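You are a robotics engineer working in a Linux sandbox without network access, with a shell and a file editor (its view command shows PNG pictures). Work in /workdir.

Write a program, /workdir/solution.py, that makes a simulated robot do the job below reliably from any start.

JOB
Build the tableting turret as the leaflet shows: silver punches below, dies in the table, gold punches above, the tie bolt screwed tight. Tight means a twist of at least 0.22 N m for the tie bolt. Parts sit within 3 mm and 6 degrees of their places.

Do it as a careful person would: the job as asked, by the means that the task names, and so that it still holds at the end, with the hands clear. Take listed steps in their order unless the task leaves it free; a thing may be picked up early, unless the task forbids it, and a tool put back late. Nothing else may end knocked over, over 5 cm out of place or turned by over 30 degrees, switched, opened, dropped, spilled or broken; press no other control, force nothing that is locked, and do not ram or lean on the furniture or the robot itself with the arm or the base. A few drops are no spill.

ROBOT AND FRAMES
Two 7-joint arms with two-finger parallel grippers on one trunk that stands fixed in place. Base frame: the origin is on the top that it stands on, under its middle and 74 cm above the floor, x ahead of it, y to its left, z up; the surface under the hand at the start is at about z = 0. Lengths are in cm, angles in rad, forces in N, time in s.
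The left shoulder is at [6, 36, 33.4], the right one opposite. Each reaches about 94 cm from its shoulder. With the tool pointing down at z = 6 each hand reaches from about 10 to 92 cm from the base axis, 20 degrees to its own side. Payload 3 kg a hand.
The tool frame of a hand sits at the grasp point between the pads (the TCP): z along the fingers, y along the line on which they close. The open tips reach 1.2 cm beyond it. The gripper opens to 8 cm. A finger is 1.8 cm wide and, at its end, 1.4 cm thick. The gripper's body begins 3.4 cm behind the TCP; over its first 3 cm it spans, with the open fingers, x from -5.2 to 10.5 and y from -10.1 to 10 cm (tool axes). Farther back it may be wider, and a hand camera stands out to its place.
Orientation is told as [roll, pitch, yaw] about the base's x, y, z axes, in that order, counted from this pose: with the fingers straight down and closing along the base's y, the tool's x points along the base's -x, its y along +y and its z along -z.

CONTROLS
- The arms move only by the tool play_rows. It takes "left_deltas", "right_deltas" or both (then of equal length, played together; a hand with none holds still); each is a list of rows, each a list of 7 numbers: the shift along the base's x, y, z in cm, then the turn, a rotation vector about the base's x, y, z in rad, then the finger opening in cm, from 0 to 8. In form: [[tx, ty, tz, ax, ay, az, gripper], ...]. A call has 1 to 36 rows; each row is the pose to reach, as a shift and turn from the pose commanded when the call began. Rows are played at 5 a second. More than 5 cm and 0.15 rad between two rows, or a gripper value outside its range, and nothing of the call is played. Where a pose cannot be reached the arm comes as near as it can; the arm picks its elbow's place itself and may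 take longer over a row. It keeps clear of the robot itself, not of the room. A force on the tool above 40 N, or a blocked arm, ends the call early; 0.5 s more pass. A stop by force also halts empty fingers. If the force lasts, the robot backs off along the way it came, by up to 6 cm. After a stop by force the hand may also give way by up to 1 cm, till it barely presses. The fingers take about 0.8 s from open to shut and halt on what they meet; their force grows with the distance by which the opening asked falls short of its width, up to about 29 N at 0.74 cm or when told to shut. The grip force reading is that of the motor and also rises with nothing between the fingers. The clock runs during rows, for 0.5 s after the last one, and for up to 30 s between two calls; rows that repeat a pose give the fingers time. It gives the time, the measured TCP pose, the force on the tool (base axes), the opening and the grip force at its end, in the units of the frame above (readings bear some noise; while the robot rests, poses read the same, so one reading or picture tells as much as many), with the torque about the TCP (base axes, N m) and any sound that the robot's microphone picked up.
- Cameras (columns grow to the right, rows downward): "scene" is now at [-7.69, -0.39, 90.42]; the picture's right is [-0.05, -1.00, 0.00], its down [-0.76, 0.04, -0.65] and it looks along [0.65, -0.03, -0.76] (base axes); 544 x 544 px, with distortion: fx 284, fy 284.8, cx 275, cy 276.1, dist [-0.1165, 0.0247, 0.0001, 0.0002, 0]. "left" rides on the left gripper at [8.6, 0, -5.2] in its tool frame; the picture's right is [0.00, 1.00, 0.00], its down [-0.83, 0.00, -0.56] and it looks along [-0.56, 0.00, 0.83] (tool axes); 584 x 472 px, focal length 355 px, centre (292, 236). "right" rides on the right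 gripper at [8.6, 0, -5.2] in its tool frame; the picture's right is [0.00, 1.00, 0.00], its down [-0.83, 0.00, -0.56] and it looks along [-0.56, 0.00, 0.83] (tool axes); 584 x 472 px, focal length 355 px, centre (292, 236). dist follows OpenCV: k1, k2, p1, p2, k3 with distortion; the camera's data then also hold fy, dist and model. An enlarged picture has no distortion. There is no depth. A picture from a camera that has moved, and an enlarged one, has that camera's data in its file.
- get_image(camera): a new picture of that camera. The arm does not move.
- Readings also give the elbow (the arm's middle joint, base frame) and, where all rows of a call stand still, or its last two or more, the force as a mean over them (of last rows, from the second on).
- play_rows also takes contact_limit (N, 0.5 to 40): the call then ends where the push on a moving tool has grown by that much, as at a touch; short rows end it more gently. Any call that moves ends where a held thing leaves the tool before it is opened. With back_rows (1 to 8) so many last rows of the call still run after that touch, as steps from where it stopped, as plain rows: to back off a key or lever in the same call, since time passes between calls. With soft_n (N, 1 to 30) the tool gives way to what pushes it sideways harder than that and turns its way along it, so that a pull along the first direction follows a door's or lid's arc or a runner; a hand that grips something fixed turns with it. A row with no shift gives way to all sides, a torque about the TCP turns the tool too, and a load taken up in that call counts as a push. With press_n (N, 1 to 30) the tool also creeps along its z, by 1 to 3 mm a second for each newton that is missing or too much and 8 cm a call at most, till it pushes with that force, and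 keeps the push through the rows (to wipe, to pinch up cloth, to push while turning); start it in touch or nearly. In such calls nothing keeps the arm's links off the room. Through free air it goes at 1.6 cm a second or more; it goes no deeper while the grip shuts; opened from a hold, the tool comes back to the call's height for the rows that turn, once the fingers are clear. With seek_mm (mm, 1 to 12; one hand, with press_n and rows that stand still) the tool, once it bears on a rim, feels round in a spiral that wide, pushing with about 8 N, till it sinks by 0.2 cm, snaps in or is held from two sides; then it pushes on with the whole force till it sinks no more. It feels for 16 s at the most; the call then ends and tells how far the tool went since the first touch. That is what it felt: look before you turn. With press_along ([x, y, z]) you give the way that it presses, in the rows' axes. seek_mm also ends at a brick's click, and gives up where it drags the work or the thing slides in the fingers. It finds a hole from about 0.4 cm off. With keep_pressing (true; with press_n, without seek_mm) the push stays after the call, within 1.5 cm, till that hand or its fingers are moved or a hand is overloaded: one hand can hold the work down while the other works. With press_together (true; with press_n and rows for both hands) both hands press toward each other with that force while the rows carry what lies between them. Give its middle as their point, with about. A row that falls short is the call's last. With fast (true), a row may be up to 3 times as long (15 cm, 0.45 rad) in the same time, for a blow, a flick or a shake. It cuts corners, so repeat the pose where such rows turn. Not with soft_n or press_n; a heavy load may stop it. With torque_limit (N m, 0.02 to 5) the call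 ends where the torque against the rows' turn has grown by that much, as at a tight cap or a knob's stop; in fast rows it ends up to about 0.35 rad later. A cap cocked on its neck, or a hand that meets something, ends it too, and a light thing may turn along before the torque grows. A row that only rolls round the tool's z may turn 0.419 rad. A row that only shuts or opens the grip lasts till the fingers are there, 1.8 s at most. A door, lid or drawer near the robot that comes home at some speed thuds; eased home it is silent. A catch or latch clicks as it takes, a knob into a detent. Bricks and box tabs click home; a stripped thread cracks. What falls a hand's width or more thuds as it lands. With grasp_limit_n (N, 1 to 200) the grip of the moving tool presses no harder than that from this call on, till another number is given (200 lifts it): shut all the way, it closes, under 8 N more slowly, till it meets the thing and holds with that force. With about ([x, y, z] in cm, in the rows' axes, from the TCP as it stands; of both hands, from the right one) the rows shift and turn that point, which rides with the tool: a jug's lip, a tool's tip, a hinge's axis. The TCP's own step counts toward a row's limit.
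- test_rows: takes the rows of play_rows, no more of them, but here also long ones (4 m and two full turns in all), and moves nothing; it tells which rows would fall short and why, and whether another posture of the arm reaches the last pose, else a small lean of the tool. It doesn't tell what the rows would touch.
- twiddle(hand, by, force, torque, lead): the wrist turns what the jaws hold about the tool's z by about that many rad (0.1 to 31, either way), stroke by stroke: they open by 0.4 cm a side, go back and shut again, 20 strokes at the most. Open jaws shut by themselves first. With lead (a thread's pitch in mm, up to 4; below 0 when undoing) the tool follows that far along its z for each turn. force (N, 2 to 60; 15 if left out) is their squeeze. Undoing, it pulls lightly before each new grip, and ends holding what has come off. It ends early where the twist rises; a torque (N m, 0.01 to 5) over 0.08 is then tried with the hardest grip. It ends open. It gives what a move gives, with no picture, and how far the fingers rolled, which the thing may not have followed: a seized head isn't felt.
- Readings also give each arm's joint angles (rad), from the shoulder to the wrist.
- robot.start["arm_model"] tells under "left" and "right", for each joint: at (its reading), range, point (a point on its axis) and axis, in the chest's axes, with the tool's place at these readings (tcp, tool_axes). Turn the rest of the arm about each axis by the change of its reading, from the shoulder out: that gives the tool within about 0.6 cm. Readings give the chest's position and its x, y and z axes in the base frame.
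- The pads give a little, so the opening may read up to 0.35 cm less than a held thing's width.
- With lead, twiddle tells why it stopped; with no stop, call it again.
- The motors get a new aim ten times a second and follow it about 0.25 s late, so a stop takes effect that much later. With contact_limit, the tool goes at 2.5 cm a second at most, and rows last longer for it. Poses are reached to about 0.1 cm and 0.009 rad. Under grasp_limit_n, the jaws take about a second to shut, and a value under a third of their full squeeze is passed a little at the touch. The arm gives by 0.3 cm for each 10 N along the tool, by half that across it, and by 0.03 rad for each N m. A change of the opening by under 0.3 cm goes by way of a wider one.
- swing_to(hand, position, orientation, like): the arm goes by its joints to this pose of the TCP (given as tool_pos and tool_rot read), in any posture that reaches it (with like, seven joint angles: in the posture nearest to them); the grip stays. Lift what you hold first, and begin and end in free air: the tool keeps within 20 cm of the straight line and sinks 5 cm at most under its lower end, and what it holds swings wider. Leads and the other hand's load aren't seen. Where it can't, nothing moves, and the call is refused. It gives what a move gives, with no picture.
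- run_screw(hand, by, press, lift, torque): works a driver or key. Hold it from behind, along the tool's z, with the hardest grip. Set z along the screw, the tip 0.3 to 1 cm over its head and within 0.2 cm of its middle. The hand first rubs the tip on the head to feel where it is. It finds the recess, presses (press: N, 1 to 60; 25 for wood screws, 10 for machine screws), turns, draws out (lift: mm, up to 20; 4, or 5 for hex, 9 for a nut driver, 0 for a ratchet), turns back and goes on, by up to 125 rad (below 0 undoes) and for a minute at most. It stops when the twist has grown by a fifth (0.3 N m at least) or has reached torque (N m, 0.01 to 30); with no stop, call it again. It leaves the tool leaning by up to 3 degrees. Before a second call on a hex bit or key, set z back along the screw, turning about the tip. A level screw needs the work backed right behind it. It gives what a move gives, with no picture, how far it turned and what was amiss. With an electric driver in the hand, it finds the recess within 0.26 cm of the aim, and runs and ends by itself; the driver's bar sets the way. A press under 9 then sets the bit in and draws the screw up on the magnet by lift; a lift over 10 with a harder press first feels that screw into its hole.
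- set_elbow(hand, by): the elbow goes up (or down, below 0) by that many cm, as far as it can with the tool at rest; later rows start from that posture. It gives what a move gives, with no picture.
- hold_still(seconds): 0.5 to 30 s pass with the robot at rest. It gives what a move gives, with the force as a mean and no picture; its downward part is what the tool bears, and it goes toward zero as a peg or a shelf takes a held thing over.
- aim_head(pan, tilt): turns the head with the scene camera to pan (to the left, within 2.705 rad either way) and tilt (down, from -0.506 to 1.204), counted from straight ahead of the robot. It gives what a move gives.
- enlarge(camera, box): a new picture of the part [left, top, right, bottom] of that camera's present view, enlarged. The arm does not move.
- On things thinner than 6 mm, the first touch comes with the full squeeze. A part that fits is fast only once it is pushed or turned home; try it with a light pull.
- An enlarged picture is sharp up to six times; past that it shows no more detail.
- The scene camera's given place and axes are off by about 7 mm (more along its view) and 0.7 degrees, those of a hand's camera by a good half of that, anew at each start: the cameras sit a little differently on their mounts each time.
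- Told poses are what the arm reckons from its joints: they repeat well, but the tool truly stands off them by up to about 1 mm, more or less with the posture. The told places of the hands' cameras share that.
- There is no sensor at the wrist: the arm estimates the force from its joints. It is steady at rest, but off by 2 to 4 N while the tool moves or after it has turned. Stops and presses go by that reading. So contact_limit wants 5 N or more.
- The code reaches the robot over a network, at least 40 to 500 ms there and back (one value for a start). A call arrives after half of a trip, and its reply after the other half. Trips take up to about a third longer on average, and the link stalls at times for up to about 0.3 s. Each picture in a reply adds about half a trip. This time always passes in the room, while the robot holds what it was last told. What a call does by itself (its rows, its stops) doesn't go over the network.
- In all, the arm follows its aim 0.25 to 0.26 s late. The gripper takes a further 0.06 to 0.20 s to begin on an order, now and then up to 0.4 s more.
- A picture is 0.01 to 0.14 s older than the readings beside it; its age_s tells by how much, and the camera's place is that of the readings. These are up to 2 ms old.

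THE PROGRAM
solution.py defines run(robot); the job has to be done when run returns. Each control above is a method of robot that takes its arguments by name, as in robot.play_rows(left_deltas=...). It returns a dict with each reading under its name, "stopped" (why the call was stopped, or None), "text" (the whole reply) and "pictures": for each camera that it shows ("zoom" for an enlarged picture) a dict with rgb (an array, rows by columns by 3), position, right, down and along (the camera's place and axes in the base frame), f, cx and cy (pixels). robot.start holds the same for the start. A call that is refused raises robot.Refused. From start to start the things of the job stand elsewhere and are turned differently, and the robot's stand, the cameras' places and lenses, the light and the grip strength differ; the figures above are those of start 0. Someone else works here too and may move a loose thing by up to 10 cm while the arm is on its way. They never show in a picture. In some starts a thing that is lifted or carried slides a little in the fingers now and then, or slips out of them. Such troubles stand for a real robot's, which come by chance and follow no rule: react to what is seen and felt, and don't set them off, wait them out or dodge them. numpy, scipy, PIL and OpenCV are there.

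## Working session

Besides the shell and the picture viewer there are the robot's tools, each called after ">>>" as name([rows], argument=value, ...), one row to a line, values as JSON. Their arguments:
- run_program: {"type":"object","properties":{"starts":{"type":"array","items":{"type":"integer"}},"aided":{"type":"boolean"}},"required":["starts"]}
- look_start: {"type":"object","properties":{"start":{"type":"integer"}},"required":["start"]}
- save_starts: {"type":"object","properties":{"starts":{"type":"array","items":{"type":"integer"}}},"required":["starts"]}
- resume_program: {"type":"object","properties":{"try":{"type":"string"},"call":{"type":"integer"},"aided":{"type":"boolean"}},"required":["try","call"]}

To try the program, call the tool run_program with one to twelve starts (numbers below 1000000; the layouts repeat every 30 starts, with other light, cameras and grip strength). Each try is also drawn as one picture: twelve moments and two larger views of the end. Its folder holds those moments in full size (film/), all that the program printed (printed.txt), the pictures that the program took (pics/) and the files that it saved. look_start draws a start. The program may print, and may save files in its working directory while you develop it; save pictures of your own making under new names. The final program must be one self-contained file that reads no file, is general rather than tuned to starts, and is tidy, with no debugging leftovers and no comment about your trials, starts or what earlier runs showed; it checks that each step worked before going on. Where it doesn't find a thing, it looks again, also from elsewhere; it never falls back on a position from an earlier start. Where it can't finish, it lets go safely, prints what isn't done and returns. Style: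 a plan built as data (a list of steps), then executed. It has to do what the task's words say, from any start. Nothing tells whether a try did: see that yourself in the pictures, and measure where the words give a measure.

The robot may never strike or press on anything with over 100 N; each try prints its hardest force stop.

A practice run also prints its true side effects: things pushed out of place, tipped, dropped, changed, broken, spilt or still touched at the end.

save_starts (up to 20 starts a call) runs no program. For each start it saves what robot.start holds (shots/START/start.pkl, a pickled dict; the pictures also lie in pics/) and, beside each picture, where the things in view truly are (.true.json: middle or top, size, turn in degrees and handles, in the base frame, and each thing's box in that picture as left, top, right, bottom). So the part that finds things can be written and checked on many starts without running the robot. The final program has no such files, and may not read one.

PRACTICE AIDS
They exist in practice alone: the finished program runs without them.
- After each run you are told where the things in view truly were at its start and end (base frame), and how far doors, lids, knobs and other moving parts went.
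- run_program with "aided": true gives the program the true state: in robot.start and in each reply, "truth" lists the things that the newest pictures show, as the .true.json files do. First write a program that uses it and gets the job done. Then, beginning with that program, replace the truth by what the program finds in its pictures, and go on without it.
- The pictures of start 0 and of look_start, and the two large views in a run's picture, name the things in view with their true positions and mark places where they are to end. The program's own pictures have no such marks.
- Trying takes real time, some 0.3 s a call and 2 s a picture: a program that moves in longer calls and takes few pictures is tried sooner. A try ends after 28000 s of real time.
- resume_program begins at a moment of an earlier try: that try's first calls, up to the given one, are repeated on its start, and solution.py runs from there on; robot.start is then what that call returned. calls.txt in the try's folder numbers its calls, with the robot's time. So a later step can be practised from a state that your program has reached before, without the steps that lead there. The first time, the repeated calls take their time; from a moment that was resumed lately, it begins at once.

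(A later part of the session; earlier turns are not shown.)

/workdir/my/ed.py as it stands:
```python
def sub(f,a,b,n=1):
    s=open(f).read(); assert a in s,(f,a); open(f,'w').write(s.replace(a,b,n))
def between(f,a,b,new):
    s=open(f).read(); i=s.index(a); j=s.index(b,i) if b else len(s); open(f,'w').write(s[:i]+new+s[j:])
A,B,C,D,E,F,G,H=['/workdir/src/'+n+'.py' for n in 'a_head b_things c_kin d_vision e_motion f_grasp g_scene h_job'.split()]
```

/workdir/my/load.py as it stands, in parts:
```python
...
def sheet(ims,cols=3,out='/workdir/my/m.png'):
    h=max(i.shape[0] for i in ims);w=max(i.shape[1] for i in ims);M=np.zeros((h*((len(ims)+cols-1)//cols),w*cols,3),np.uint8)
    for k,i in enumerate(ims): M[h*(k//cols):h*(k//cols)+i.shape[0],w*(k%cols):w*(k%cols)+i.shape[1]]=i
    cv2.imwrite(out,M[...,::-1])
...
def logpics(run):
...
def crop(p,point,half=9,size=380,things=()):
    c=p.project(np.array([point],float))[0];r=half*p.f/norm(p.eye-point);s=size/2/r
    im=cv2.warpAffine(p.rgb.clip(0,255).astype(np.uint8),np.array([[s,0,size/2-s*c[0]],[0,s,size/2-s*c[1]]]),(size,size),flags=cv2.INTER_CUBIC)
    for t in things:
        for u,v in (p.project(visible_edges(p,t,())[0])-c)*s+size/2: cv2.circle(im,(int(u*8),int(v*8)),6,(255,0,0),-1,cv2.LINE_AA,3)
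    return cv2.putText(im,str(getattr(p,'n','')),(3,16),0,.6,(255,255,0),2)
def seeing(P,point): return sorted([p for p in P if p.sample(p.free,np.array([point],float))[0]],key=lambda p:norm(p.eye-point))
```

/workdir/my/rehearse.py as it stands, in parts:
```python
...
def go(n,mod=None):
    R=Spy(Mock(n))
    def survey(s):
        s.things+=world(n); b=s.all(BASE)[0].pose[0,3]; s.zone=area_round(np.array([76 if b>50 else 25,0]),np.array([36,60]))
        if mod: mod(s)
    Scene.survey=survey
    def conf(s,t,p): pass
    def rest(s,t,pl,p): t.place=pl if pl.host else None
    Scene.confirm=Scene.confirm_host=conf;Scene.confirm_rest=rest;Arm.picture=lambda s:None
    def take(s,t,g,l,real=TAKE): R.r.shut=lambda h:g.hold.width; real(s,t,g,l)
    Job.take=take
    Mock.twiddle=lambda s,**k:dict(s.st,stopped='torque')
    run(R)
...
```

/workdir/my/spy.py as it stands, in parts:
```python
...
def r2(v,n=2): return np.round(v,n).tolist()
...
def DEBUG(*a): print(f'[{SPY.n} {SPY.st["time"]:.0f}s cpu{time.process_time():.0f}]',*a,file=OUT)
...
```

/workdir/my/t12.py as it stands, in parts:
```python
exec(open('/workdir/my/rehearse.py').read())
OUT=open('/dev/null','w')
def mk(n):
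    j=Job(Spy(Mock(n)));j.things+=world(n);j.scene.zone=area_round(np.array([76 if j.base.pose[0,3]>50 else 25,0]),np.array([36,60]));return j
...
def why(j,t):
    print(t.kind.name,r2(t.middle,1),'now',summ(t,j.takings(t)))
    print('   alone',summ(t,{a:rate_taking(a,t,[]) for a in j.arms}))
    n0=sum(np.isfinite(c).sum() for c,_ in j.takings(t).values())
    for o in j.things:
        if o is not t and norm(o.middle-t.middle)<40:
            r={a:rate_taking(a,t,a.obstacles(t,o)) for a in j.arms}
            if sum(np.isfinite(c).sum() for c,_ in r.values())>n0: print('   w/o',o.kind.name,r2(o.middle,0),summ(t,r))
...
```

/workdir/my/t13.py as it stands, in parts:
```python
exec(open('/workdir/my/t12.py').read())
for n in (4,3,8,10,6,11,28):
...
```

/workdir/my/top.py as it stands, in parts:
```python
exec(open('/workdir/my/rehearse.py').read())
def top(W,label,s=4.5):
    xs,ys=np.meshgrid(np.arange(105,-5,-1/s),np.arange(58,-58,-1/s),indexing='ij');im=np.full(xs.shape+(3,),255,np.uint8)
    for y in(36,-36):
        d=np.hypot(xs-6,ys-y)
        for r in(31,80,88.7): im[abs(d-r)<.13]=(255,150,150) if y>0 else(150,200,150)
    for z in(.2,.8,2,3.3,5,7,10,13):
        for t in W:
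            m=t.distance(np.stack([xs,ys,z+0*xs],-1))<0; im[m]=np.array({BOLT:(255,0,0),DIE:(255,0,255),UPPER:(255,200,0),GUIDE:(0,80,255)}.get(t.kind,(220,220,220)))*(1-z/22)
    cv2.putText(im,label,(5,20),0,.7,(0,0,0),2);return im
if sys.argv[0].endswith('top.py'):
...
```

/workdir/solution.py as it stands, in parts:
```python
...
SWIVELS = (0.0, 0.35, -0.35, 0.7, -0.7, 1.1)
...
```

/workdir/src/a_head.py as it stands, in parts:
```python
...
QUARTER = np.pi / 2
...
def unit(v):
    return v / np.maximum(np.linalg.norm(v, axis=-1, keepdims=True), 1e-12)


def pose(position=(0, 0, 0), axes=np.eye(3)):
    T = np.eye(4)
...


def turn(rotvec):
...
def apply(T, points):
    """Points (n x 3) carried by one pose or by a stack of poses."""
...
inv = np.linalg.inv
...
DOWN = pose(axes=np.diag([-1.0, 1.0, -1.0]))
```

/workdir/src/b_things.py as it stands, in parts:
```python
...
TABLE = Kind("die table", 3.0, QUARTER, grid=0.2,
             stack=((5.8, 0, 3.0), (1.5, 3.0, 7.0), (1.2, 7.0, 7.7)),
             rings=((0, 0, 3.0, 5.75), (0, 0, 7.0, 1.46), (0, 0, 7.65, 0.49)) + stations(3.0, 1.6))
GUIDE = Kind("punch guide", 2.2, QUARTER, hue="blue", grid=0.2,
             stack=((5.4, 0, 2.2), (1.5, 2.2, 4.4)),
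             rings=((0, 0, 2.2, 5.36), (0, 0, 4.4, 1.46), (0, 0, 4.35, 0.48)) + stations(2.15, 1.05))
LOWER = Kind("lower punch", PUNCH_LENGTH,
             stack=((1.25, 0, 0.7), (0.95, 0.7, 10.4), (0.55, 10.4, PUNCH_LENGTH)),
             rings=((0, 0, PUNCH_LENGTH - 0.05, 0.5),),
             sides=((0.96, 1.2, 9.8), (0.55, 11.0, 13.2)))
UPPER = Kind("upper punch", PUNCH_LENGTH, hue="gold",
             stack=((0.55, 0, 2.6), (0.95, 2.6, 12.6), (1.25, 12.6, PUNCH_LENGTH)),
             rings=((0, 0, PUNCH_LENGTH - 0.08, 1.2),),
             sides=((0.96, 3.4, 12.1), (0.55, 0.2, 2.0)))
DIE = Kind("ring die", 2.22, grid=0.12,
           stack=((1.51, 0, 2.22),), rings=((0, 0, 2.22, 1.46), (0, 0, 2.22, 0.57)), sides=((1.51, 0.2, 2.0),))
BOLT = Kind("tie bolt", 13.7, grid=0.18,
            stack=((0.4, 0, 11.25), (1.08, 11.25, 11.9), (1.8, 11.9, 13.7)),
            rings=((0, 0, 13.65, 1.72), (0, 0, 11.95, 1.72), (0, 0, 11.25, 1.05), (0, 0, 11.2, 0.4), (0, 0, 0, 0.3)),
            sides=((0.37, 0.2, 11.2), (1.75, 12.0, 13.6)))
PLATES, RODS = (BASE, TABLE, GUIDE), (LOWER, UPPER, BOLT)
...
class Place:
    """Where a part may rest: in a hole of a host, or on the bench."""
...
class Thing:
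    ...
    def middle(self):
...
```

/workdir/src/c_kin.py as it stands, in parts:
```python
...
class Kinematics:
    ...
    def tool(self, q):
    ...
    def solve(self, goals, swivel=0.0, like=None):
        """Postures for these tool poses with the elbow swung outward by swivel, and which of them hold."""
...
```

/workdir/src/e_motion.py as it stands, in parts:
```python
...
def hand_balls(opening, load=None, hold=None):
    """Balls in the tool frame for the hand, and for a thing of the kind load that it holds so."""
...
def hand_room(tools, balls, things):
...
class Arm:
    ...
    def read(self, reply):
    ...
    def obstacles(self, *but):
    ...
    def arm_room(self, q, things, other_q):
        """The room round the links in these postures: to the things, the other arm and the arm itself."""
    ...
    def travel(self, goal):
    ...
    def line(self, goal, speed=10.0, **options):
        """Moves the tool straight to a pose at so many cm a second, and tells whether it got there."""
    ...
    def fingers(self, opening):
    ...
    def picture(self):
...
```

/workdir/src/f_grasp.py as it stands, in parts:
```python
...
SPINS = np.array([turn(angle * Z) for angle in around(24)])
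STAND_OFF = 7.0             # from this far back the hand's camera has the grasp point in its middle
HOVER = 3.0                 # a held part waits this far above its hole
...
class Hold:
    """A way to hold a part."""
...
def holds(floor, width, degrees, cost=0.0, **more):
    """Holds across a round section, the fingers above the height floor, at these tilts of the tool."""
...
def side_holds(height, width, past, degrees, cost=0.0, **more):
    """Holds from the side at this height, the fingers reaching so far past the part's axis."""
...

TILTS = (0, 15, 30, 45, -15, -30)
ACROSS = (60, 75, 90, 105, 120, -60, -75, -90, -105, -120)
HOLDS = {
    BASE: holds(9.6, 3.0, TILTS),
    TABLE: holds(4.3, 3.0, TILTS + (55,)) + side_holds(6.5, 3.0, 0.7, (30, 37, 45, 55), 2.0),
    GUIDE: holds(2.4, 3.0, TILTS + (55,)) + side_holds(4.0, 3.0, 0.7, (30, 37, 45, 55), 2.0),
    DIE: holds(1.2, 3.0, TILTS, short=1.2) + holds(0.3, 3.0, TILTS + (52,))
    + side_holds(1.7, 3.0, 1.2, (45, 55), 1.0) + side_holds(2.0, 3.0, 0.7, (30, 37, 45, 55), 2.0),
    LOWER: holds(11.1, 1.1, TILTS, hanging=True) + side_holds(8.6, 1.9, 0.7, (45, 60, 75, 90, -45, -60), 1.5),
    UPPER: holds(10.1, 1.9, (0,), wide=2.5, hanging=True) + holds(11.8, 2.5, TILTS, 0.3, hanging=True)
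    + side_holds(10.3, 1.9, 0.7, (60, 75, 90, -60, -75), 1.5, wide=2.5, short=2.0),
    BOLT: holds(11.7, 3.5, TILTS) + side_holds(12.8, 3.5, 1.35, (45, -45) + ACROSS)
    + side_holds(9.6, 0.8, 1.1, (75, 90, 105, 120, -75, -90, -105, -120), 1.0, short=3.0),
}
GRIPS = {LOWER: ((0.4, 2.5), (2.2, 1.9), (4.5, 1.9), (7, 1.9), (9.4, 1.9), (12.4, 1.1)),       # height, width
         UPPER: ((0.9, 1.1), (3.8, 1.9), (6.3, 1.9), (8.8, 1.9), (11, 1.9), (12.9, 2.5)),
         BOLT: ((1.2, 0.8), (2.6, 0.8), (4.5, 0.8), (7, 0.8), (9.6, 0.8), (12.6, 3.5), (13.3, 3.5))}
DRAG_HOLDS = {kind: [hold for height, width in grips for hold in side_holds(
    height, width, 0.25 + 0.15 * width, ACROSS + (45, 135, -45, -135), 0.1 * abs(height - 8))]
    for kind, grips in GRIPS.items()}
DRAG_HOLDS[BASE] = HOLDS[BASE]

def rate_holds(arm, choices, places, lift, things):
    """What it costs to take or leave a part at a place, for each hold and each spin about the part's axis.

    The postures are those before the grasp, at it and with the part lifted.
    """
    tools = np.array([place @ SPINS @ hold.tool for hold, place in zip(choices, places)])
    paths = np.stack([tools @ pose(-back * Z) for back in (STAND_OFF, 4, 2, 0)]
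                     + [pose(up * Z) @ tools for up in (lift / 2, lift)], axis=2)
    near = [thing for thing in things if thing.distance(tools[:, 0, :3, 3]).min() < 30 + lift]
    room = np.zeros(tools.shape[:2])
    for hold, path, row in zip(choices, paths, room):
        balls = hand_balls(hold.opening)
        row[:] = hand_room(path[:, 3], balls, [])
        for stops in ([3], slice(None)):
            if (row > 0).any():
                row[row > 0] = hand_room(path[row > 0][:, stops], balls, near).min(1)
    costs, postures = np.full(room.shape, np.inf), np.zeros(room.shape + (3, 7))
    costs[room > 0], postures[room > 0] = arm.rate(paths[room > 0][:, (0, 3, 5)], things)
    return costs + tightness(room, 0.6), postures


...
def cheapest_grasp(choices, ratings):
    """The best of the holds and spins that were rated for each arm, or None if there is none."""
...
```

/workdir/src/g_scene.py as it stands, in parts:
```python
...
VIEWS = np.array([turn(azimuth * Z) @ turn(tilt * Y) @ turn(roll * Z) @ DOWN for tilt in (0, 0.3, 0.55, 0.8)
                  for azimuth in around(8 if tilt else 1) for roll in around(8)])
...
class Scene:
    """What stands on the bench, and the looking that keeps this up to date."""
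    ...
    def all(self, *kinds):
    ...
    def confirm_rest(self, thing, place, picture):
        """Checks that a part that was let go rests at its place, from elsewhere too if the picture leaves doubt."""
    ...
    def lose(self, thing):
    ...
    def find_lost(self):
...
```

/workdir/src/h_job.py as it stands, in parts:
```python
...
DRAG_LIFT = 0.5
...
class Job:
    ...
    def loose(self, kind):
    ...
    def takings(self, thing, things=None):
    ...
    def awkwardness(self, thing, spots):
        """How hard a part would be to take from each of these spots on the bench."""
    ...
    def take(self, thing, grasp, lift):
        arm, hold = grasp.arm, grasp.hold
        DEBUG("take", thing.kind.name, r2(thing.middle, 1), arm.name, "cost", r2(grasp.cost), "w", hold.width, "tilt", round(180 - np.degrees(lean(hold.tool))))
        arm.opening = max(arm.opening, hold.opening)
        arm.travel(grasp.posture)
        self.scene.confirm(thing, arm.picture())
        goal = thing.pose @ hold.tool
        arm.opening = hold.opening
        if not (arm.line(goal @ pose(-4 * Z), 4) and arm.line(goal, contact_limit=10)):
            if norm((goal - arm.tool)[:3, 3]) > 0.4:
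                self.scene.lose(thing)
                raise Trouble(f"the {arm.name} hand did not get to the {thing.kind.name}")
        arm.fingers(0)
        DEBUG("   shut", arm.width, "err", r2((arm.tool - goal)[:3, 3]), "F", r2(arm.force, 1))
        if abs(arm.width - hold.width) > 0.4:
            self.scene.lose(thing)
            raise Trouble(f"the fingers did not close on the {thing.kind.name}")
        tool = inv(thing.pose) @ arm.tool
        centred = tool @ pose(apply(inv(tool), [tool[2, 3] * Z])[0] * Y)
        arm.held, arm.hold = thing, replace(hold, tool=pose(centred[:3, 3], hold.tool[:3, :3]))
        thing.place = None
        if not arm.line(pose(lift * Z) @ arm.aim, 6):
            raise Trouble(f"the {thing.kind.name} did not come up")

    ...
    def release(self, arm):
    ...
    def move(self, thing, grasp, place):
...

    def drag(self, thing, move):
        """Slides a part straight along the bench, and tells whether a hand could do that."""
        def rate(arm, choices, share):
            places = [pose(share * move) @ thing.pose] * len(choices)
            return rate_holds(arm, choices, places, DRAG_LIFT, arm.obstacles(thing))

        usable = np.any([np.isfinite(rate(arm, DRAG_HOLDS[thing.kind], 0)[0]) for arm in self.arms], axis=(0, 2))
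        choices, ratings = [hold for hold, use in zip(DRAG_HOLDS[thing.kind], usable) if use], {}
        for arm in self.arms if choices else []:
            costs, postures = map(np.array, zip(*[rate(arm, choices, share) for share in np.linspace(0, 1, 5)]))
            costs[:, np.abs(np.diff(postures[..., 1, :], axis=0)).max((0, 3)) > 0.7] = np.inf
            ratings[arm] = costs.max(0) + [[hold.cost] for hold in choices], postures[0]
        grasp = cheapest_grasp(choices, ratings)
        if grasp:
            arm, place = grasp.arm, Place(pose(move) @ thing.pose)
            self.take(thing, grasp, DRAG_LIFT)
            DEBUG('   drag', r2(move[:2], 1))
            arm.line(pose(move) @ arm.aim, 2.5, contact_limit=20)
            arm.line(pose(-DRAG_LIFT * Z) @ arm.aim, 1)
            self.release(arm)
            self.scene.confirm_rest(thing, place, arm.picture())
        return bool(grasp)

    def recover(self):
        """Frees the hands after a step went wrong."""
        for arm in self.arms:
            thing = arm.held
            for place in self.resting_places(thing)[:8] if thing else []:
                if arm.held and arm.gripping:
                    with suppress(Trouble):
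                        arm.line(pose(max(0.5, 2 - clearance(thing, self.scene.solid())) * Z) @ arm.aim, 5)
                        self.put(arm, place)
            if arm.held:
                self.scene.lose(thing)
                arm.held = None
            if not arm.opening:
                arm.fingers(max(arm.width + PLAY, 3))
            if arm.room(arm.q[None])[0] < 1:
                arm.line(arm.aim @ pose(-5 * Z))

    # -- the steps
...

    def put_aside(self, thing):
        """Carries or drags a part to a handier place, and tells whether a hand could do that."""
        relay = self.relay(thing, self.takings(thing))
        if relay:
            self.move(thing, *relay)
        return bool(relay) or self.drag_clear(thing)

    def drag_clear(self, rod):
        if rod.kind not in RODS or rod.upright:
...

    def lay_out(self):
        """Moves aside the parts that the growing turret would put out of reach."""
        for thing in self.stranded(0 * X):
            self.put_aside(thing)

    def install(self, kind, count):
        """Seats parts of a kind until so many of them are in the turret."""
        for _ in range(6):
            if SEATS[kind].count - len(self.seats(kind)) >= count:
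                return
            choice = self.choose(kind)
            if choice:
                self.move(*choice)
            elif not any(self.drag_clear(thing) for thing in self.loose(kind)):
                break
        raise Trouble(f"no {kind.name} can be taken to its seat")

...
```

View /workdir/my/m.png

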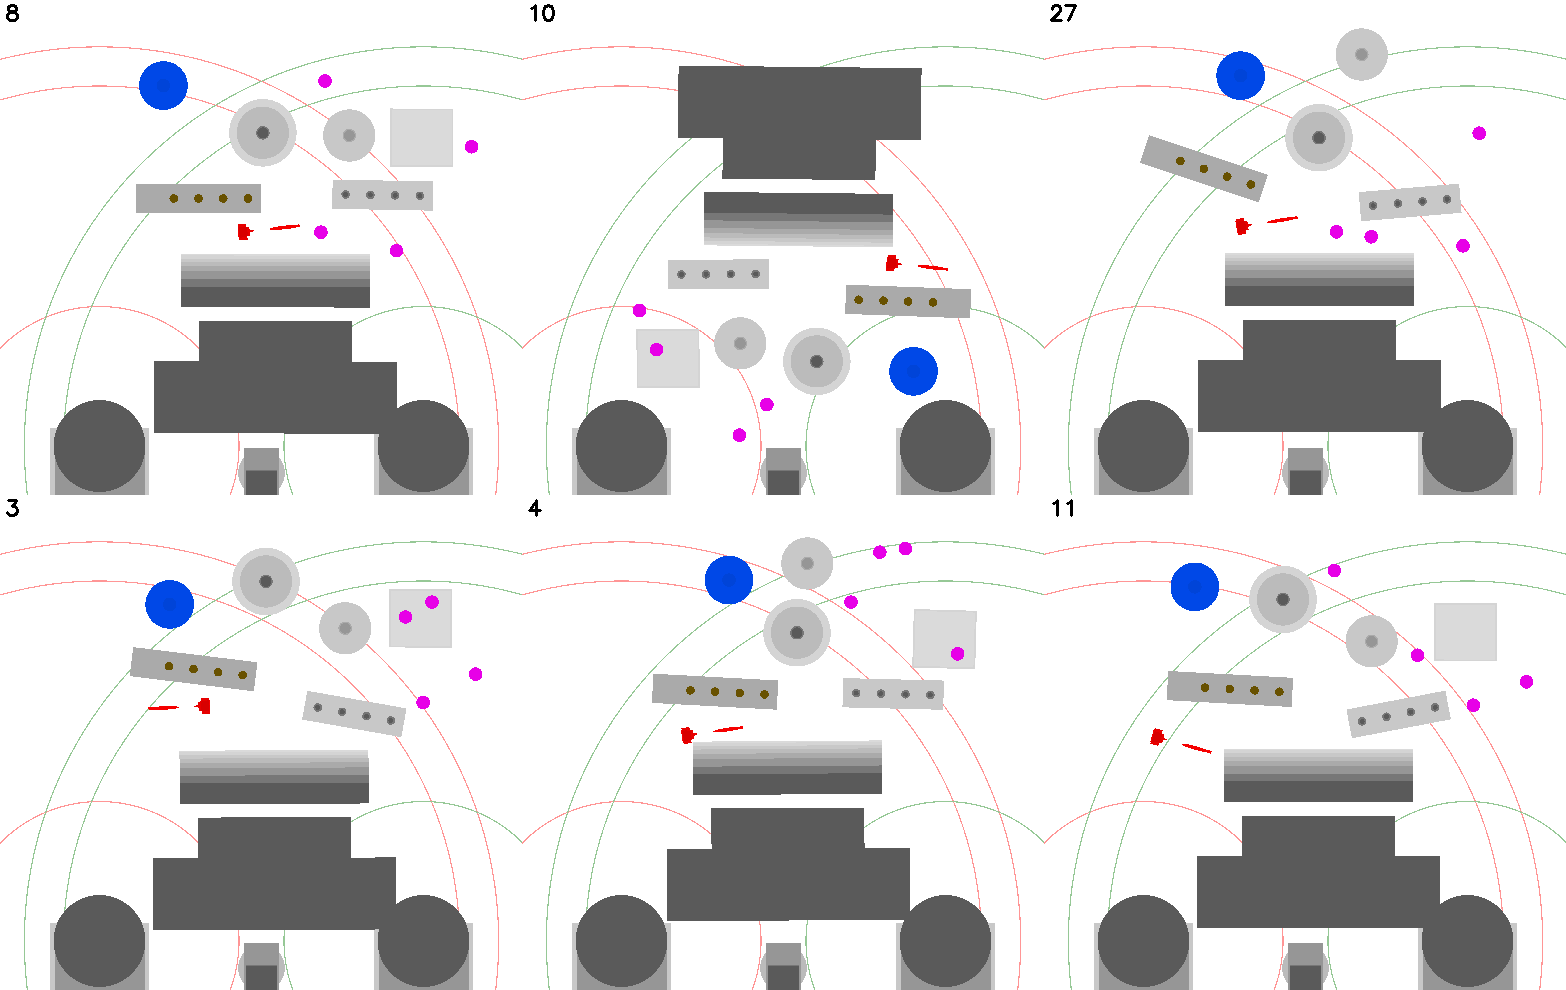

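```bash
cd /workdir && export OMP_NUM_THREADS=1 OPENBLAS_NUM_THREADS=1 && pkill -f rehearse.py; cat /tmp/r1.txt /tmp/r2.txt | cut -c1-250 | grep -v '^fit' | tail -42 | grep -A3 -E '^== (0|2|5|7|9|26|28|29|16) '; python - <<'E'
exec(open('my/ed.py').read())
sub(F,'''TILTS = (0,''','''def face_holds(bottom, top, radius, cost):
    """Holds on the two flat faces of a knob, the fingers reaching in to this radius."""
    return [Hold(pose((radius + 1.2, 0, (bottom + top) / 2)) @ turn(QUARTER * Y) @ DOWN @ turn(roll * Z), top - bottom, cost)
            for roll in (QUARTER, -QUARTER)]


TILTS = (0,''')
sub(F,'''-105, -120), 1.0, short=3.0),''','''-105, -120), 1.0, short=3.0)
    + face_holds(11.25, 13.7, 0.6, 3.0),''')
sub(H,'''        centred = tool @ pose(apply(inv(tool), [tool[2, 3] * Z])[0] * Y)
''','''        centred = tool @ pose((inv(tool) @ hold.tool)[:3, 3] * Y)
''')
E
(python my/rehearse.py 8 27 4 > /tmp/r1.txt &  python my/rehearse.py 10 3 > /tmp/r2.txt; wait); cat /tmp/r1.txt /tmp/r2.txt; python my/top.py 0 15 29
```

```text
== 0 fit ring die 4 of 4: no ring die can be taken to its seat
Not done: fit ring die 4 of 4; fit the punch guide; fit the tie bolt; screw the tie bolt tight; fit upper punch 1 of 4; fit upper punch 2 of 4; fit upper punch 3 of 4; fit upper punch 4 of 4
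    ['drag [-5.5, 3.0]'] 113 calls 127 s tbL15(1.0) lpL0(0.4) lpL15(0.8) lpL15(1.0) lpR0(1.0) dtR0(0.7) rdR0(1.6) rdR15(1.4) rdR0(1.2)
== 1 The turret is built.
== 8 fit the tie bolt: no tie bolt can be taken to its seat
fit the tie bolt: no tie bolt can be taken to its seat
Not done: fit the tie bolt; screw the tie bolt tight; fit upper punch 1 of 4; fit upper punch 2 of 4; fit upper punch 3 of 4; fit upper punch 4 of 4
    ['drag [-3.5, -2.5]'] 138 calls 85 s tbL0(0.7) lpL15(0.7) lpL15(0.8) lpR0(0.9) lpR0(0.6) dtR0(0.3) rdR0(1.1) rdR15(1.5) rdR15(1.6) rdR30(2.4) pgL15(1.5)
== 27 The turret is built.
    ['drag [-2.0, -0.5]', 'drag [0.0, -6.0]', 'drag [-2.0, -3.0]'] 238 calls 102 s tbR0(0.7) tbR105(1.3) lpR0(0.6) lpR0(0.7) lpR0(0.6) lpR0(0.6) dtR45(5.0) rdR0(1.1) rdR15(1.4) rdR15(1.5) rdR15(1.4) pgL30(2.4) tbL75(0.8) tbL90(3.9) tbL75(2.3) upR15(1.0) upR0(0.4) upL0(1.2) upL0(0.7)
== 4 The turret is built.
    ['drag [-2.0, -0.5]', 'drag [-3.0, 16.0]'] 226 calls 92 s tbL0(0.7) tbL45(2.0) lpL15(1.0) lpL15(0.8) lpL15(0.9) lpR0(0.9) dtR55(5.3) rdR0(1.2) rdR15(1.5) rdR45(3.4) rdR45(3.3) pgL15(1.9) tbL75(1.5) upR15(1.1) upR0(0.5) upR0(0.8) upR0(0.7)
== 10 fit the tie bolt: no tie bolt can be taken to its seat
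fit the tie bolt: no tie bolt can be taken to its seat
Not done: fit the tie bolt; screw the tie bolt tight; fit upper punch 1 of 4; fit upper punch 2 of 4; fit upper punch 3 of 4; fit upper punch 4 of 4
    [] 136 calls 163 s lpL0(0.8) lpL0(0.6) lpL0(0.8) lpL0(0.9) dtL15(1.0) rdL0(1.9) rdL15(2.2) rdR30(2.4) rdR30(2.8) pgL15(2.5)
== 3 The turret is built.
    ['drag [-11.5, -3.5]', 'drag [-6.0, 16.0]'] 223 calls 95 s tbL30(1.5) tbL120(1.6) lpL15(1.1) lpL0(0.4) lpL15(0.8) lpL15(0.8) dtR0(0.9) rdR0(1.1) rdR0(1.1) rdR0(1.2) rdR0(1.1) pgL15(1.5) tbL75(2.0) upR15(1.1) upR0(0.4) upR15(1.2) upR0(0.5)
```

View /workdir/my/m.png

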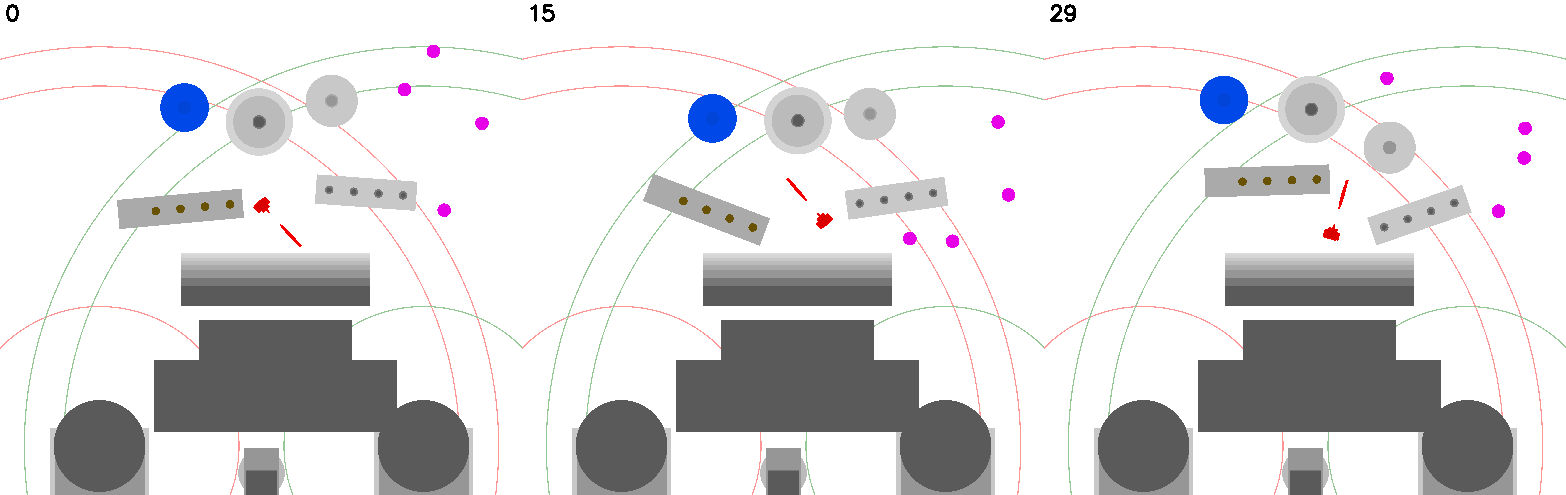

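```bash
cd /workdir && export OMP_NUM_THREADS=1 OPENBLAS_NUM_THREADS=1 && cat > my/t15.py <<'E'
exec(open('/workdir/my/t12.py').read())
def detail(j,t,choices,lift=HOVER):
  for i,h in enumerate(choices):
    for k,S in enumerate(SPINS):
        tool=t.pose@S@h.tool
        path=np.array([tool@pose(-b*Z) for b in (STAND_OFF,4,2,0)]+[pose(u*Z)@tool for u in (lift/2,lift)])
        b=hand_balls(h.opening)
        if hand_room(path,b,[]).min()<0: continue
        rs={o.kind.name+str(n):hand_room(path,b,[o]).min() for n,o in enumerate(j.things) if o is not t}
        w=min(rs,key=rs.get)
        if rs[w]<-.7: continue
        s=f'  hold {i} spin {k} dir {r2(tool[:3,2])} x {r2(tool[:3,0])} hand {rs[w]:.2f} {w}'
        for a in j.arms:
            best=None
            for sw in SWIVELS:
                q,ok=a.kinematics.solve(path[[0,3,5]],sw)
                if ok.all():
                    r={o.kind.name:a.arm_room(q,[o],a.other.parking).min() for o in j.things if o is not t};w=min(r,key=r.get)
                    best=max(best or (-99,),(round(r[w],1),w,sw))
            s+=f' | {a.name[0]} {best}'
        if 'np' in s or t.kind is BOLT: print(s.replace('np.float64',''))
if sys.argv[0].endswith('t15.py'):
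  for n in (8,10):
    j=mk(n);t=j.scene.all(BOLT)[0];j.things[:]=[o for o in j.things if o.kind not in(LOWER,TABLE,DIE,GUIDE)]
    print(n);detail(j,t,HOLDS[BOLT][-2:])
  j=mk(0);t=max(j.scene.all(DIE),key=lambda t:t.middle[0]);print(t.middle);why(j,t)
E
python my/t15.py
```

```text
8
10
[ 93.7  -38.2    1.11]
ring die [93.7, -38.2, 1.1] now {'l': [], 'r': [(2, 30, 1, 2.3), (3, 45, 4, 2.3), (5, 30, 1, 2.4), (9, 45, 2, 2.9), (12, 52, 1, 3.5), (13, 45, 4, 3.0), (14, 55, 1, 3.0), (15, 30, 3, 3.3), (16, 37, 3, 3.5), (17, 45, 5, 3.4), (18, 55, 3, 3.4)]}
   alone {'l': [], 'r': [(2, 30, 1, 2.1), (3, 45, 5, 1.7), (5, 30, 1, 2.2), (9, 45, 5, 2.0), (12, 52, 4, 2.4), (13, 45, 5, 2.3), (14, 55, 5, 2.4), (15, 30, 3, 3.3), (16, 37, 5, 3.0), (17, 45, 6, 3.0), (18, 55, 5, 3.1)]}
   w/o ring die [85.0, -32.0, 1.0] {'l': [], 'r': [(2, 30, 1, 2.3), (3, 45, 4, 2.3), (5, 30, 1, 2.4), (9, 45, 2, 2.9), (12, 52, 2, 2.6), (13, 45, 4, 3.0), (14, 55, 3, 2.5), (15, 30, 3, 3.3), (16, 37, 3, 3.5), (17, 45, 5, 3.4), (18, 55, 4, 3.1)]}
   w/o lower punch [62.0, -31.0, 7.0] {'l': [], 'r': [(2, 30, 1, 2.3), (3, 45, 5, 1.7), (5, 30, 1, 2.4), (9, 45, 4, 2.1), (12, 52, 1, 2.6), (13, 45, 4, 2.3), (14, 55, 1, 2.9), (15, 30, 3, 3.3), (16, 37, 4, 3.2), (17, 45, 6, 3.1), (18, 55, 3, 3.4)]}
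```

```bash
cd /workdir && export OMP_NUM_THREADS=1 OPENBLAS_NUM_THREADS=1 && sed -i 's/if rs\[w\]<-.7: continue/if rs[w]<-2.5: continue/; s/print(n);detail/print(n,r2(apply(t.pose,[0*Z,13.7*Z])),r2(j.scene.all(LEAFLET)[0].pose[:3,3]),r2(j.scene.all(UPPER_RACK)[0].pose[:3,3]));detail/; /j=mk(0)/d' my/t15.py && python my/t15.py; ls runs | tail -50 | tr '\n' ' '; ls runs/*_start8/ runs/*_start10/
```

```text
8 [[54.93, -8.46, 0.41], [53.45, 5.07, 2.01]] [48.78, -3.18, 0.0] [61.0, 14.0, 0.0]
  hold 0 spin 11 dir [0.25, 0.14, -0.96] x [0.96, 0.07, 0.26] hand -1.43 upper punch6 | l ((-1.6), 'leaflet', 0.85) | r ((-2.1), 'leaflet', 0.85)
  hold 0 spin 12 dir [-0.01, 0.12, -0.99] x [0.99, 0.11, -0.0] hand -2.24 upper punch6 | l ((2.9), 'leaflet', 1.1) | r ((2.8), 'leaflet', -0.35)
  hold 0 spin 13 dir [-0.27, 0.08, -0.96] x [0.96, 0.13, -0.26] hand -2.27 upper punch6 | l ((3.0), 'head pole', 1.1) | r ((3.0), 'head pole', 1.1)
  hold 1 spin 12 dir [-0.01, 0.12, -0.99] x [-0.99, -0.11, 0.0] hand -1.37 leaflet11 | l ((2.9), 'leaflet', 1.1) | r ((2.8), 'leaflet', -0.35)
  hold 1 spin 13 dir [-0.27, 0.08, -0.96] x [-0.96, -0.13, 0.26] hand -2.33 upper punch6 | l ((3.0), 'head pole', 1.1) | r ((3.0), 'head pole', 1.1)
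10 [[45.25, -36.53, 0.4], [46.76, -23.01, 2.0]] [50.25, -3.27, 0.0] [38.1, -27.7, 0.0]
  hold 0 spin 11 dir [0.27, 0.08, -0.96] x [0.96, -0.14, 0.26] hand -1.51 upper punch7 | l ((3.0), 'head pole', 1.1) | r ((3.0), 'head pole', 0.0)
  hold 0 spin 12 dir [0.01, 0.12, -0.99] x [0.99, -0.11, -0.0] hand -0.96 leaflet11 | l ((3.0), 'head pole', 1.1) | r ((3.0), 'head pole', 1.1)
  hold 0 spin 13 dir [-0.24, 0.14, -0.96] x [0.96, -0.08, -0.26] hand -1.14 leaflet11 | l ((3.0), 'head pole', 0.85) | r ((3.0), 'head pole', 1.1)
  hold 0 spin 14 dir [-0.49, 0.16, -0.86] x [0.87, -0.04, -0.5] hand -1.33 leaflet11 | l None | r ((-0.3), 'leaflet', 1.1)
  hold 1 spin 11 dir [0.27, 0.08, -0.96] x [-0.96, 0.14, -0.26] hand -1.39 upper punch7 | l ((3.0), 'head pole', 1.1) | r ((3.0), 'head pole', 0.0)
  hold 1 spin 12 dir [0.01, 0.12, -0.99] x [-0.99, 0.11, 0.0] hand -1.44 upper punch7 | l ((3.0), 'head pole', 1.1) | r ((3.0), 'head pole', 1.1)
  hold 1 spin 13 dir [-0.24, 0.14, -0.96] x [-0.96, 0.08, 0.26] hand -1.37 upper punch7 | l ((3.0), 'head pole', 0.85) | r ((3.0), 'head pole', 1.1)
  hold 1 spin 14 dir [-0.49, 0.16, -0.86] x [-0.87, 0.04, 0.5] hand -0.73 leaflet11 | l None | r ((-0.3), 'leaflet', 1.1)
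002_start1 004_start1 005_start1 006_start1 007_start14 007_start8 008_start11 008_start19 008_start24 008_start3 008_start4 008_start9 009_start1 010_start1 011_start1 012_start1 013_start31 013_start61 014_start1 015_start1 016_start1 017_start0 017_start10 017_start13 017_start2 017_start24 017_start28 018_start10 018_start11 018_start28 018_start3 018_start4 018_start6 018_start8 019_start13 019_start2 019_start7 019_start9 020_start14 021_start14 runs/007_start8/:
calls.txt
film
film.png
log.pkl
pics
printed.txt
solution.py

runs/017_start10/:
calls.txt
film
film.png
pics
printed.txt
solution.py

runs/018_start10/:
calls.txt
debug.txt
film
film.png
log.pkl
pics
printed.txt
solution.py
world.pkl

runs/018_start8/:
calls.txt
debug.txt
film
film.png
log.pkl
pics
printed.txt
solution.py
world.pkl
```

```bash
cd /workdir && export OMP_NUM_THREADS=1 OPENBLAS_NUM_THREADS=1 && ls runs/018_start8/film; python - <<'E'
exec(open('my/load.py').read())
ims=[]
for n,pt in((8,(54,0,2)),(10,(46,-28,2))):
    P=seeing(logpics(f'018_start{n}'),pt)
    ims+=[crop(p,pt,20,480) for p in (P[0],P[-2],P[-1])]
sheet(ims)
E
```

```text
00_0s.png
01_5s.png
02_10s.png
03_18s.png
04_34s.png
05_42s.png
06_56s.png
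07_62s.png
08_70s.png
09_76s.png
10_83s.png
11_83s.png
```

View /workdir/my/m.png

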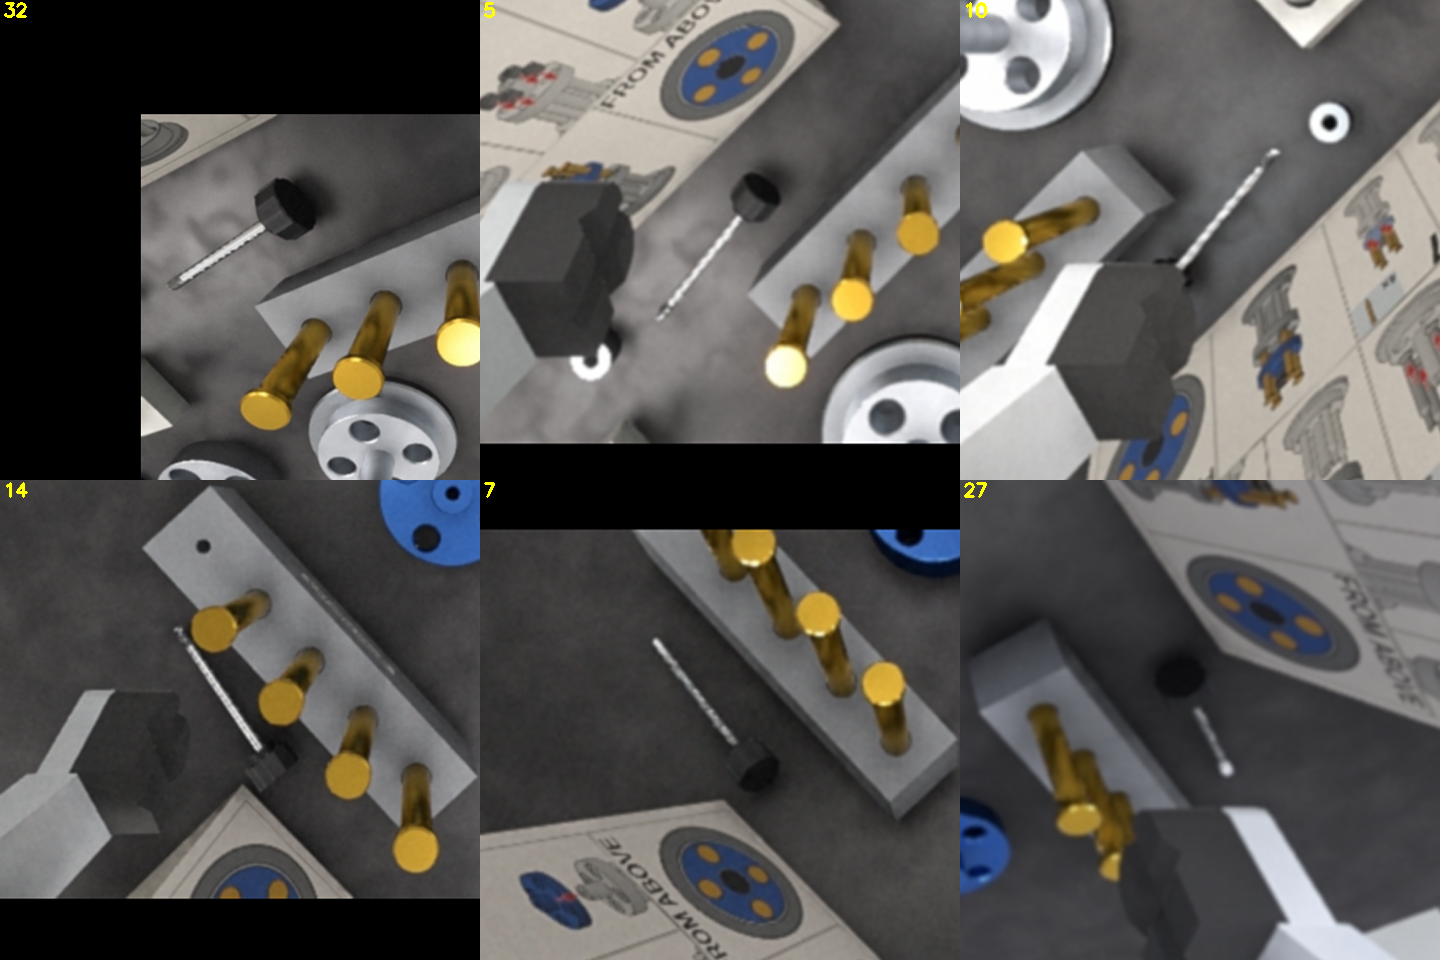

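```bash
cd /workdir && export OMP_NUM_THREADS=1 OPENBLAS_NUM_THREADS=1 && git status >/dev/null 2>&1 || echo nogit; cp -r src /tmp/src_v1; python - <<'E'
exec(open('my/ed.py').read())
between(F,'def face_holds','TILTS = (0,','''def shank_holds(heights, width, past):
    """Holds by which a rod that lies in a tight spot may still be got at."""
    return [hold for height in heights for hold in side_holds(height, width, past, ACROSS, 3 + 0.3 * abs(height - 7))]


''')
between(F,'    LOWER: holds(11.1','def rate_holds','''    LOWER: holds(11.1, 1.1, TILTS, hanging=True) + side_holds(8.6, 1.9, 0.7, (45, 60, 75, 90, -45, -60), 1.5)
    + shank_holds((3, 6, 9), 1.9, 0.55),
    UPPER: holds(10.1, 1.9, (0,), wide=2.5, hanging=True) + holds(11.8, 2.5, TILTS, 0.3, hanging=True)
    + side_holds(10.3, 1.9, 0.7, (60, 75, 90, -60, -75), 1.5, wide=2.5, short=2.0)
    + shank_holds((4.5, 7.5, 10.5), 1.9, 0.55),
    BOLT: holds(11.7, 3.5, TILTS) + side_holds(12.8, 3.5, 1.35, (45, -45) + ACROSS)
    + side_holds(9.6, 0.8, 1.1, (75, 90, 105, 120, -75, -90, -105, -120), 1.0, short=3.0)
    + shank_holds((1.5, 3, 4.5, 7), 0.8, 0.4),
}


''')
between(H,'    def drag(self','    def recover','''    def drag(self, thing, move):
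        """Slides a part straight along the bench, and tells whether a hand could do that."""
        choices, ratings = HOLDS[thing.kind], {}
        for arm in self.arms:
            stops = [[pose(share * move) @ thing.pose] * len(choices) for share in np.linspace(0, 1, 5)]
            costs, postures = map(np.array, zip(*[
                rate_holds(arm, choices, places, DRAG_LIFT, arm.obstacles(thing)) for places in stops]))
            costs[:, np.abs(np.diff(postures[..., 1, :], axis=0)).max((0, 3)) > 0.7] = np.inf
            ratings[arm] = costs.max(0) + [[hold.cost] for hold in choices], postures[0]
        grasp = cheapest_grasp(choices, ratings)
        if grasp:
            arm, place = grasp.arm, Place(pose(move) @ thing.pose)
            self.take(thing, grasp, DRAG_LIFT)
            DEBUG('   drag', r2(move[:2], 1))
            arm.line(pose(move) @ arm.aim, 2.5, contact_limit=20)
            arm.line(pose(-DRAG_LIFT * Z) @ arm.aim, 1)
            self.release(arm)
            self.scene.confirm_rest(thing, place, arm.picture())
        return bool(grasp)

    def nudge(self, rod):
        """Pushes one end of a lying rod sideways into the open, and tells whether a hand could do that."""
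        ends = apply(rod.pose, [1.5 * Z, (rod.kind.height - 1.5) * Z]) * [1, 1, 0]
        pushes = [(end, way * unit(np.cross(rod.pose[:3, 2], Z))) for end in ends for way in (-1, 1)]
        costs = self.awkwardness(rod, np.array([end + NUDGE * way for end, way in pushes]))
        balls = hand_balls(0)
        tools = np.array([pose((0.15 - hand_room(view, balls, [])) * Z) @ view for view in VIEWS])
        for index in np.argsort(costs)[:np.isfinite(costs).sum()]:
            (end, way), others = pushes[index], self.arms[0].obstacles(rod)
            stops = [pose(end + on * way + up * Z) @ turn(np.arctan2(way[1], way[0]) * Z)
                     for on, up in ((-1.9, HOVER), (-1.9, 0), (NUDGE / 2 - 1.6, 0), (NUDGE - 1.3, 0), (NUDGE - 1.6, HOVER))]
            paths = np.stack([stop @ tools for stop in stops], axis=1)
            paths = paths[(hand_room(paths, balls, others).min(1) > 0) & (hand_room(paths[:, 1], balls, [rod]) > 0.1)]
            rated = [(arm, *arm.rate(paths, others)) for arm in self.arms]
            arm, rating, postures = min(rated, key=lambda option: option[1].min(initial=np.inf))
            if np.isfinite(rating).any():
                DEBUG('   drag nudge', r2(end), r2(way), r2(rating.min()))
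                arm.fingers(0)
                arm.travel(postures[rating.argmin(), 0])
                self.scene.lose(rod)
                for tool in paths[rating.argmin(), 1:]:
                    arm.line(tool, 2, contact_limit=10)
                return True
        return False

''')
between(H,'    def put_aside','    def lay_out','''    def put_aside(self, thing):
        """Carries a part to a handier place, and tells whether a hand could do that."""
        relay = self.relay(thing, self.takings(thing))
        if relay:
            self.move(thing, *relay)
        return bool(relay)

''')
sub(H,'''            elif not any(self.drag_clear(thing) for thing in self.loose(kind)):
                break
''','''            elif any(self.nudge(rod) for rod in self.loose(kind) if kind in RODS and not rod.upright):
                self.scene.find_lost()
            else:
                break
''')
sub('/workdir/my/rehearse.py','''    Scene.survey=survey
''','''    Scene.survey=survey
    def find(s,t):
        a=min(s.arms,key=lambda a:a.tool[2,3]);k,p=apply(t.pose,[12.6*Z,1.5*Z]);g=a.tool[:3,3]+1.6*unit((a.tool[:3,3]-p)*[1,1,0])
        t.pose=pose(k)@turn((np.arctan2(*(g-k)[1::-1])-np.arctan2(*(p-k)[1::-1]))*Z)@pose(-k)@t.pose
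    Scene.find=find
''')
E
(python my/rehearse.py 8 27 4 > /tmp/r1.txt &  python my/rehearse.py 10 3 > /tmp/r2.txt; wait); cat /tmp/r1.txt /tmp/r2.txt; grep -v '#' /tmp/reh0.txt | tail -20
```

```text
nogit
== 8 The turret is built.
    ['drag [-3.0, 4.0]'] 230 calls 50 s tbL0(0.7) lpL0(0.5) lpL15(0.9) lpR0(1.0) lpR0(0.7) dtR0(0.4) rdL0(3.1) rdR15(2.8) rdR15(1.7) rdR30(1.9) pgL15(1.5) tbL105(6.0) tbL75(2.4) upL15(1.2) upL0(0.8) upL0(0.7) upL0(0.7)
== 27 The turret is built.
    ['drag [-2.0, -0.5]'] 220 calls 53 s tbR0(0.7) lpR0(0.7) lpR0(0.7) lpR0(0.6) lpR0(0.6) dtR45(5.0) rdR0(1.1) rdR15(1.4) rdR15(1.5) rdR15(1.4) pgL30(2.4) tbL105(5.8) tbL75(2.3) upR15(1.0) upR0(0.4) upL0(1.2) upL0(0.7)
== 4     ['drag [-2.0, -0.5]'] 143 calls 88 s tbL0(0.7) lpL15(0.8) lpL0(0.3) lpL15(0.9) lpR0(0.9) dtR55(5.3) rdR0(1.2) rdR15(1.5) rdR45(3.4) rdR45(3.3) pgL15(1.9)
== 10     [] 134 calls 127 s lpL0(0.8) lpL0(0.6) lpL0(0.8) lpL0(0.9) dtL15(1.0) rdL0(1.9) rdL15(2.2) rdR30(2.4) rdR30(2.8) pgL15(2.5)
== 3 The turret is built.
    ['drag [-11.5, -3.5]'] 219 calls 55 s tbL30(1.5) lpL15(0.9) lpL0(0.4) lpL15(0.8) lpL15(0.8) dtR0(0.9) rdR0(1.1) rdR0(1.1) rdR0(1.2) rdR0(1.1) pgL15(1.5) tbL120(7.0) tbL75(1.4) upR15(1.1) upR0(0.4) upR15(1.2) upR0(0.5)
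[78 156s cpu382]    put [72.6, 7.3, 13.2] cost 1.23
[81 162s cpu383]    held ('off', [-12.63, 39.1, 18.45], 'tilt', 0) w 3.0 F [0.0, 0.0, 0.0]
[84 168s cpu383]    lowered; left -0.0 err [0.0, 0.0] F [0.0, 0.0, 0.0]
[86 172s cpu383] STEP fit ring die 2 of 4
[86 172s cpu409] take ring die [85.2, -31.8, 1.1] right cost 1.37 w 3.0 tilt 15
[91 182s cpu410]    shut 3.0 err [0.0, 0.0, 0.0] F [0.0, 0.0, 0.0]
[92 184s cpu410]    put [72.4, -0.3, 13.2] cost 0.68
[94 188s cpu410]    held ('off', [-12.77, 31.5, 18.45], 'tilt', 0) w 3.0 F [0.0, 0.0, 0.0]
[97 194s cpu410]    lowered; left -0.0 err [0.0, 0.0] F [0.0, 0.0, 0.0]
[99 198s cpu410] STEP fit ring die 3 of 4
[99 198s cpu433] take ring die [58.4, -40.6, 1.1] right cost 1.2 w 3.0 tilt 0
[103 206s cpu433]    shut 3.0 err [0.0, 0.0, 0.0] F [0.0, 0.0, 0.0]
[104 208s cpu433]    put [68.7, 3.6, 13.2] cost 0.86
[106 212s cpu433]    held ('off', [-16.5, 35.37, 18.45], 'tilt', 0) w 3.0 F [0.0, 0.0, 0.0]
[109 218s cpu433]    lowered; left 0.0 err [0.0, 0.0] F [0.0, 0.0, 0.0]
[111 222s cpu433] STEP fit ring die 4 of 4
[111 222s cpu445] TROUBLE no ring die can be taken to its seat
[111 222s cpu445] STEP fit ring die 4 of 4
[111 222s cpu454] TROUBLE no ring die can be taken to its seat
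[111 222s cpu454] STEP take the hands clearTraceback (most recent call last):
  File "<string>", line 1589, in <genexpr>
  File "<string>", line 1506, in nudge
NameError: name 'NUDGE' is not defined
Traceback (most recent call last):
  File "<string>", line 1589, in <genexpr>
  File "<string>", line 1506, in nudge
NameError: name 'NUDGE' is not defined
```

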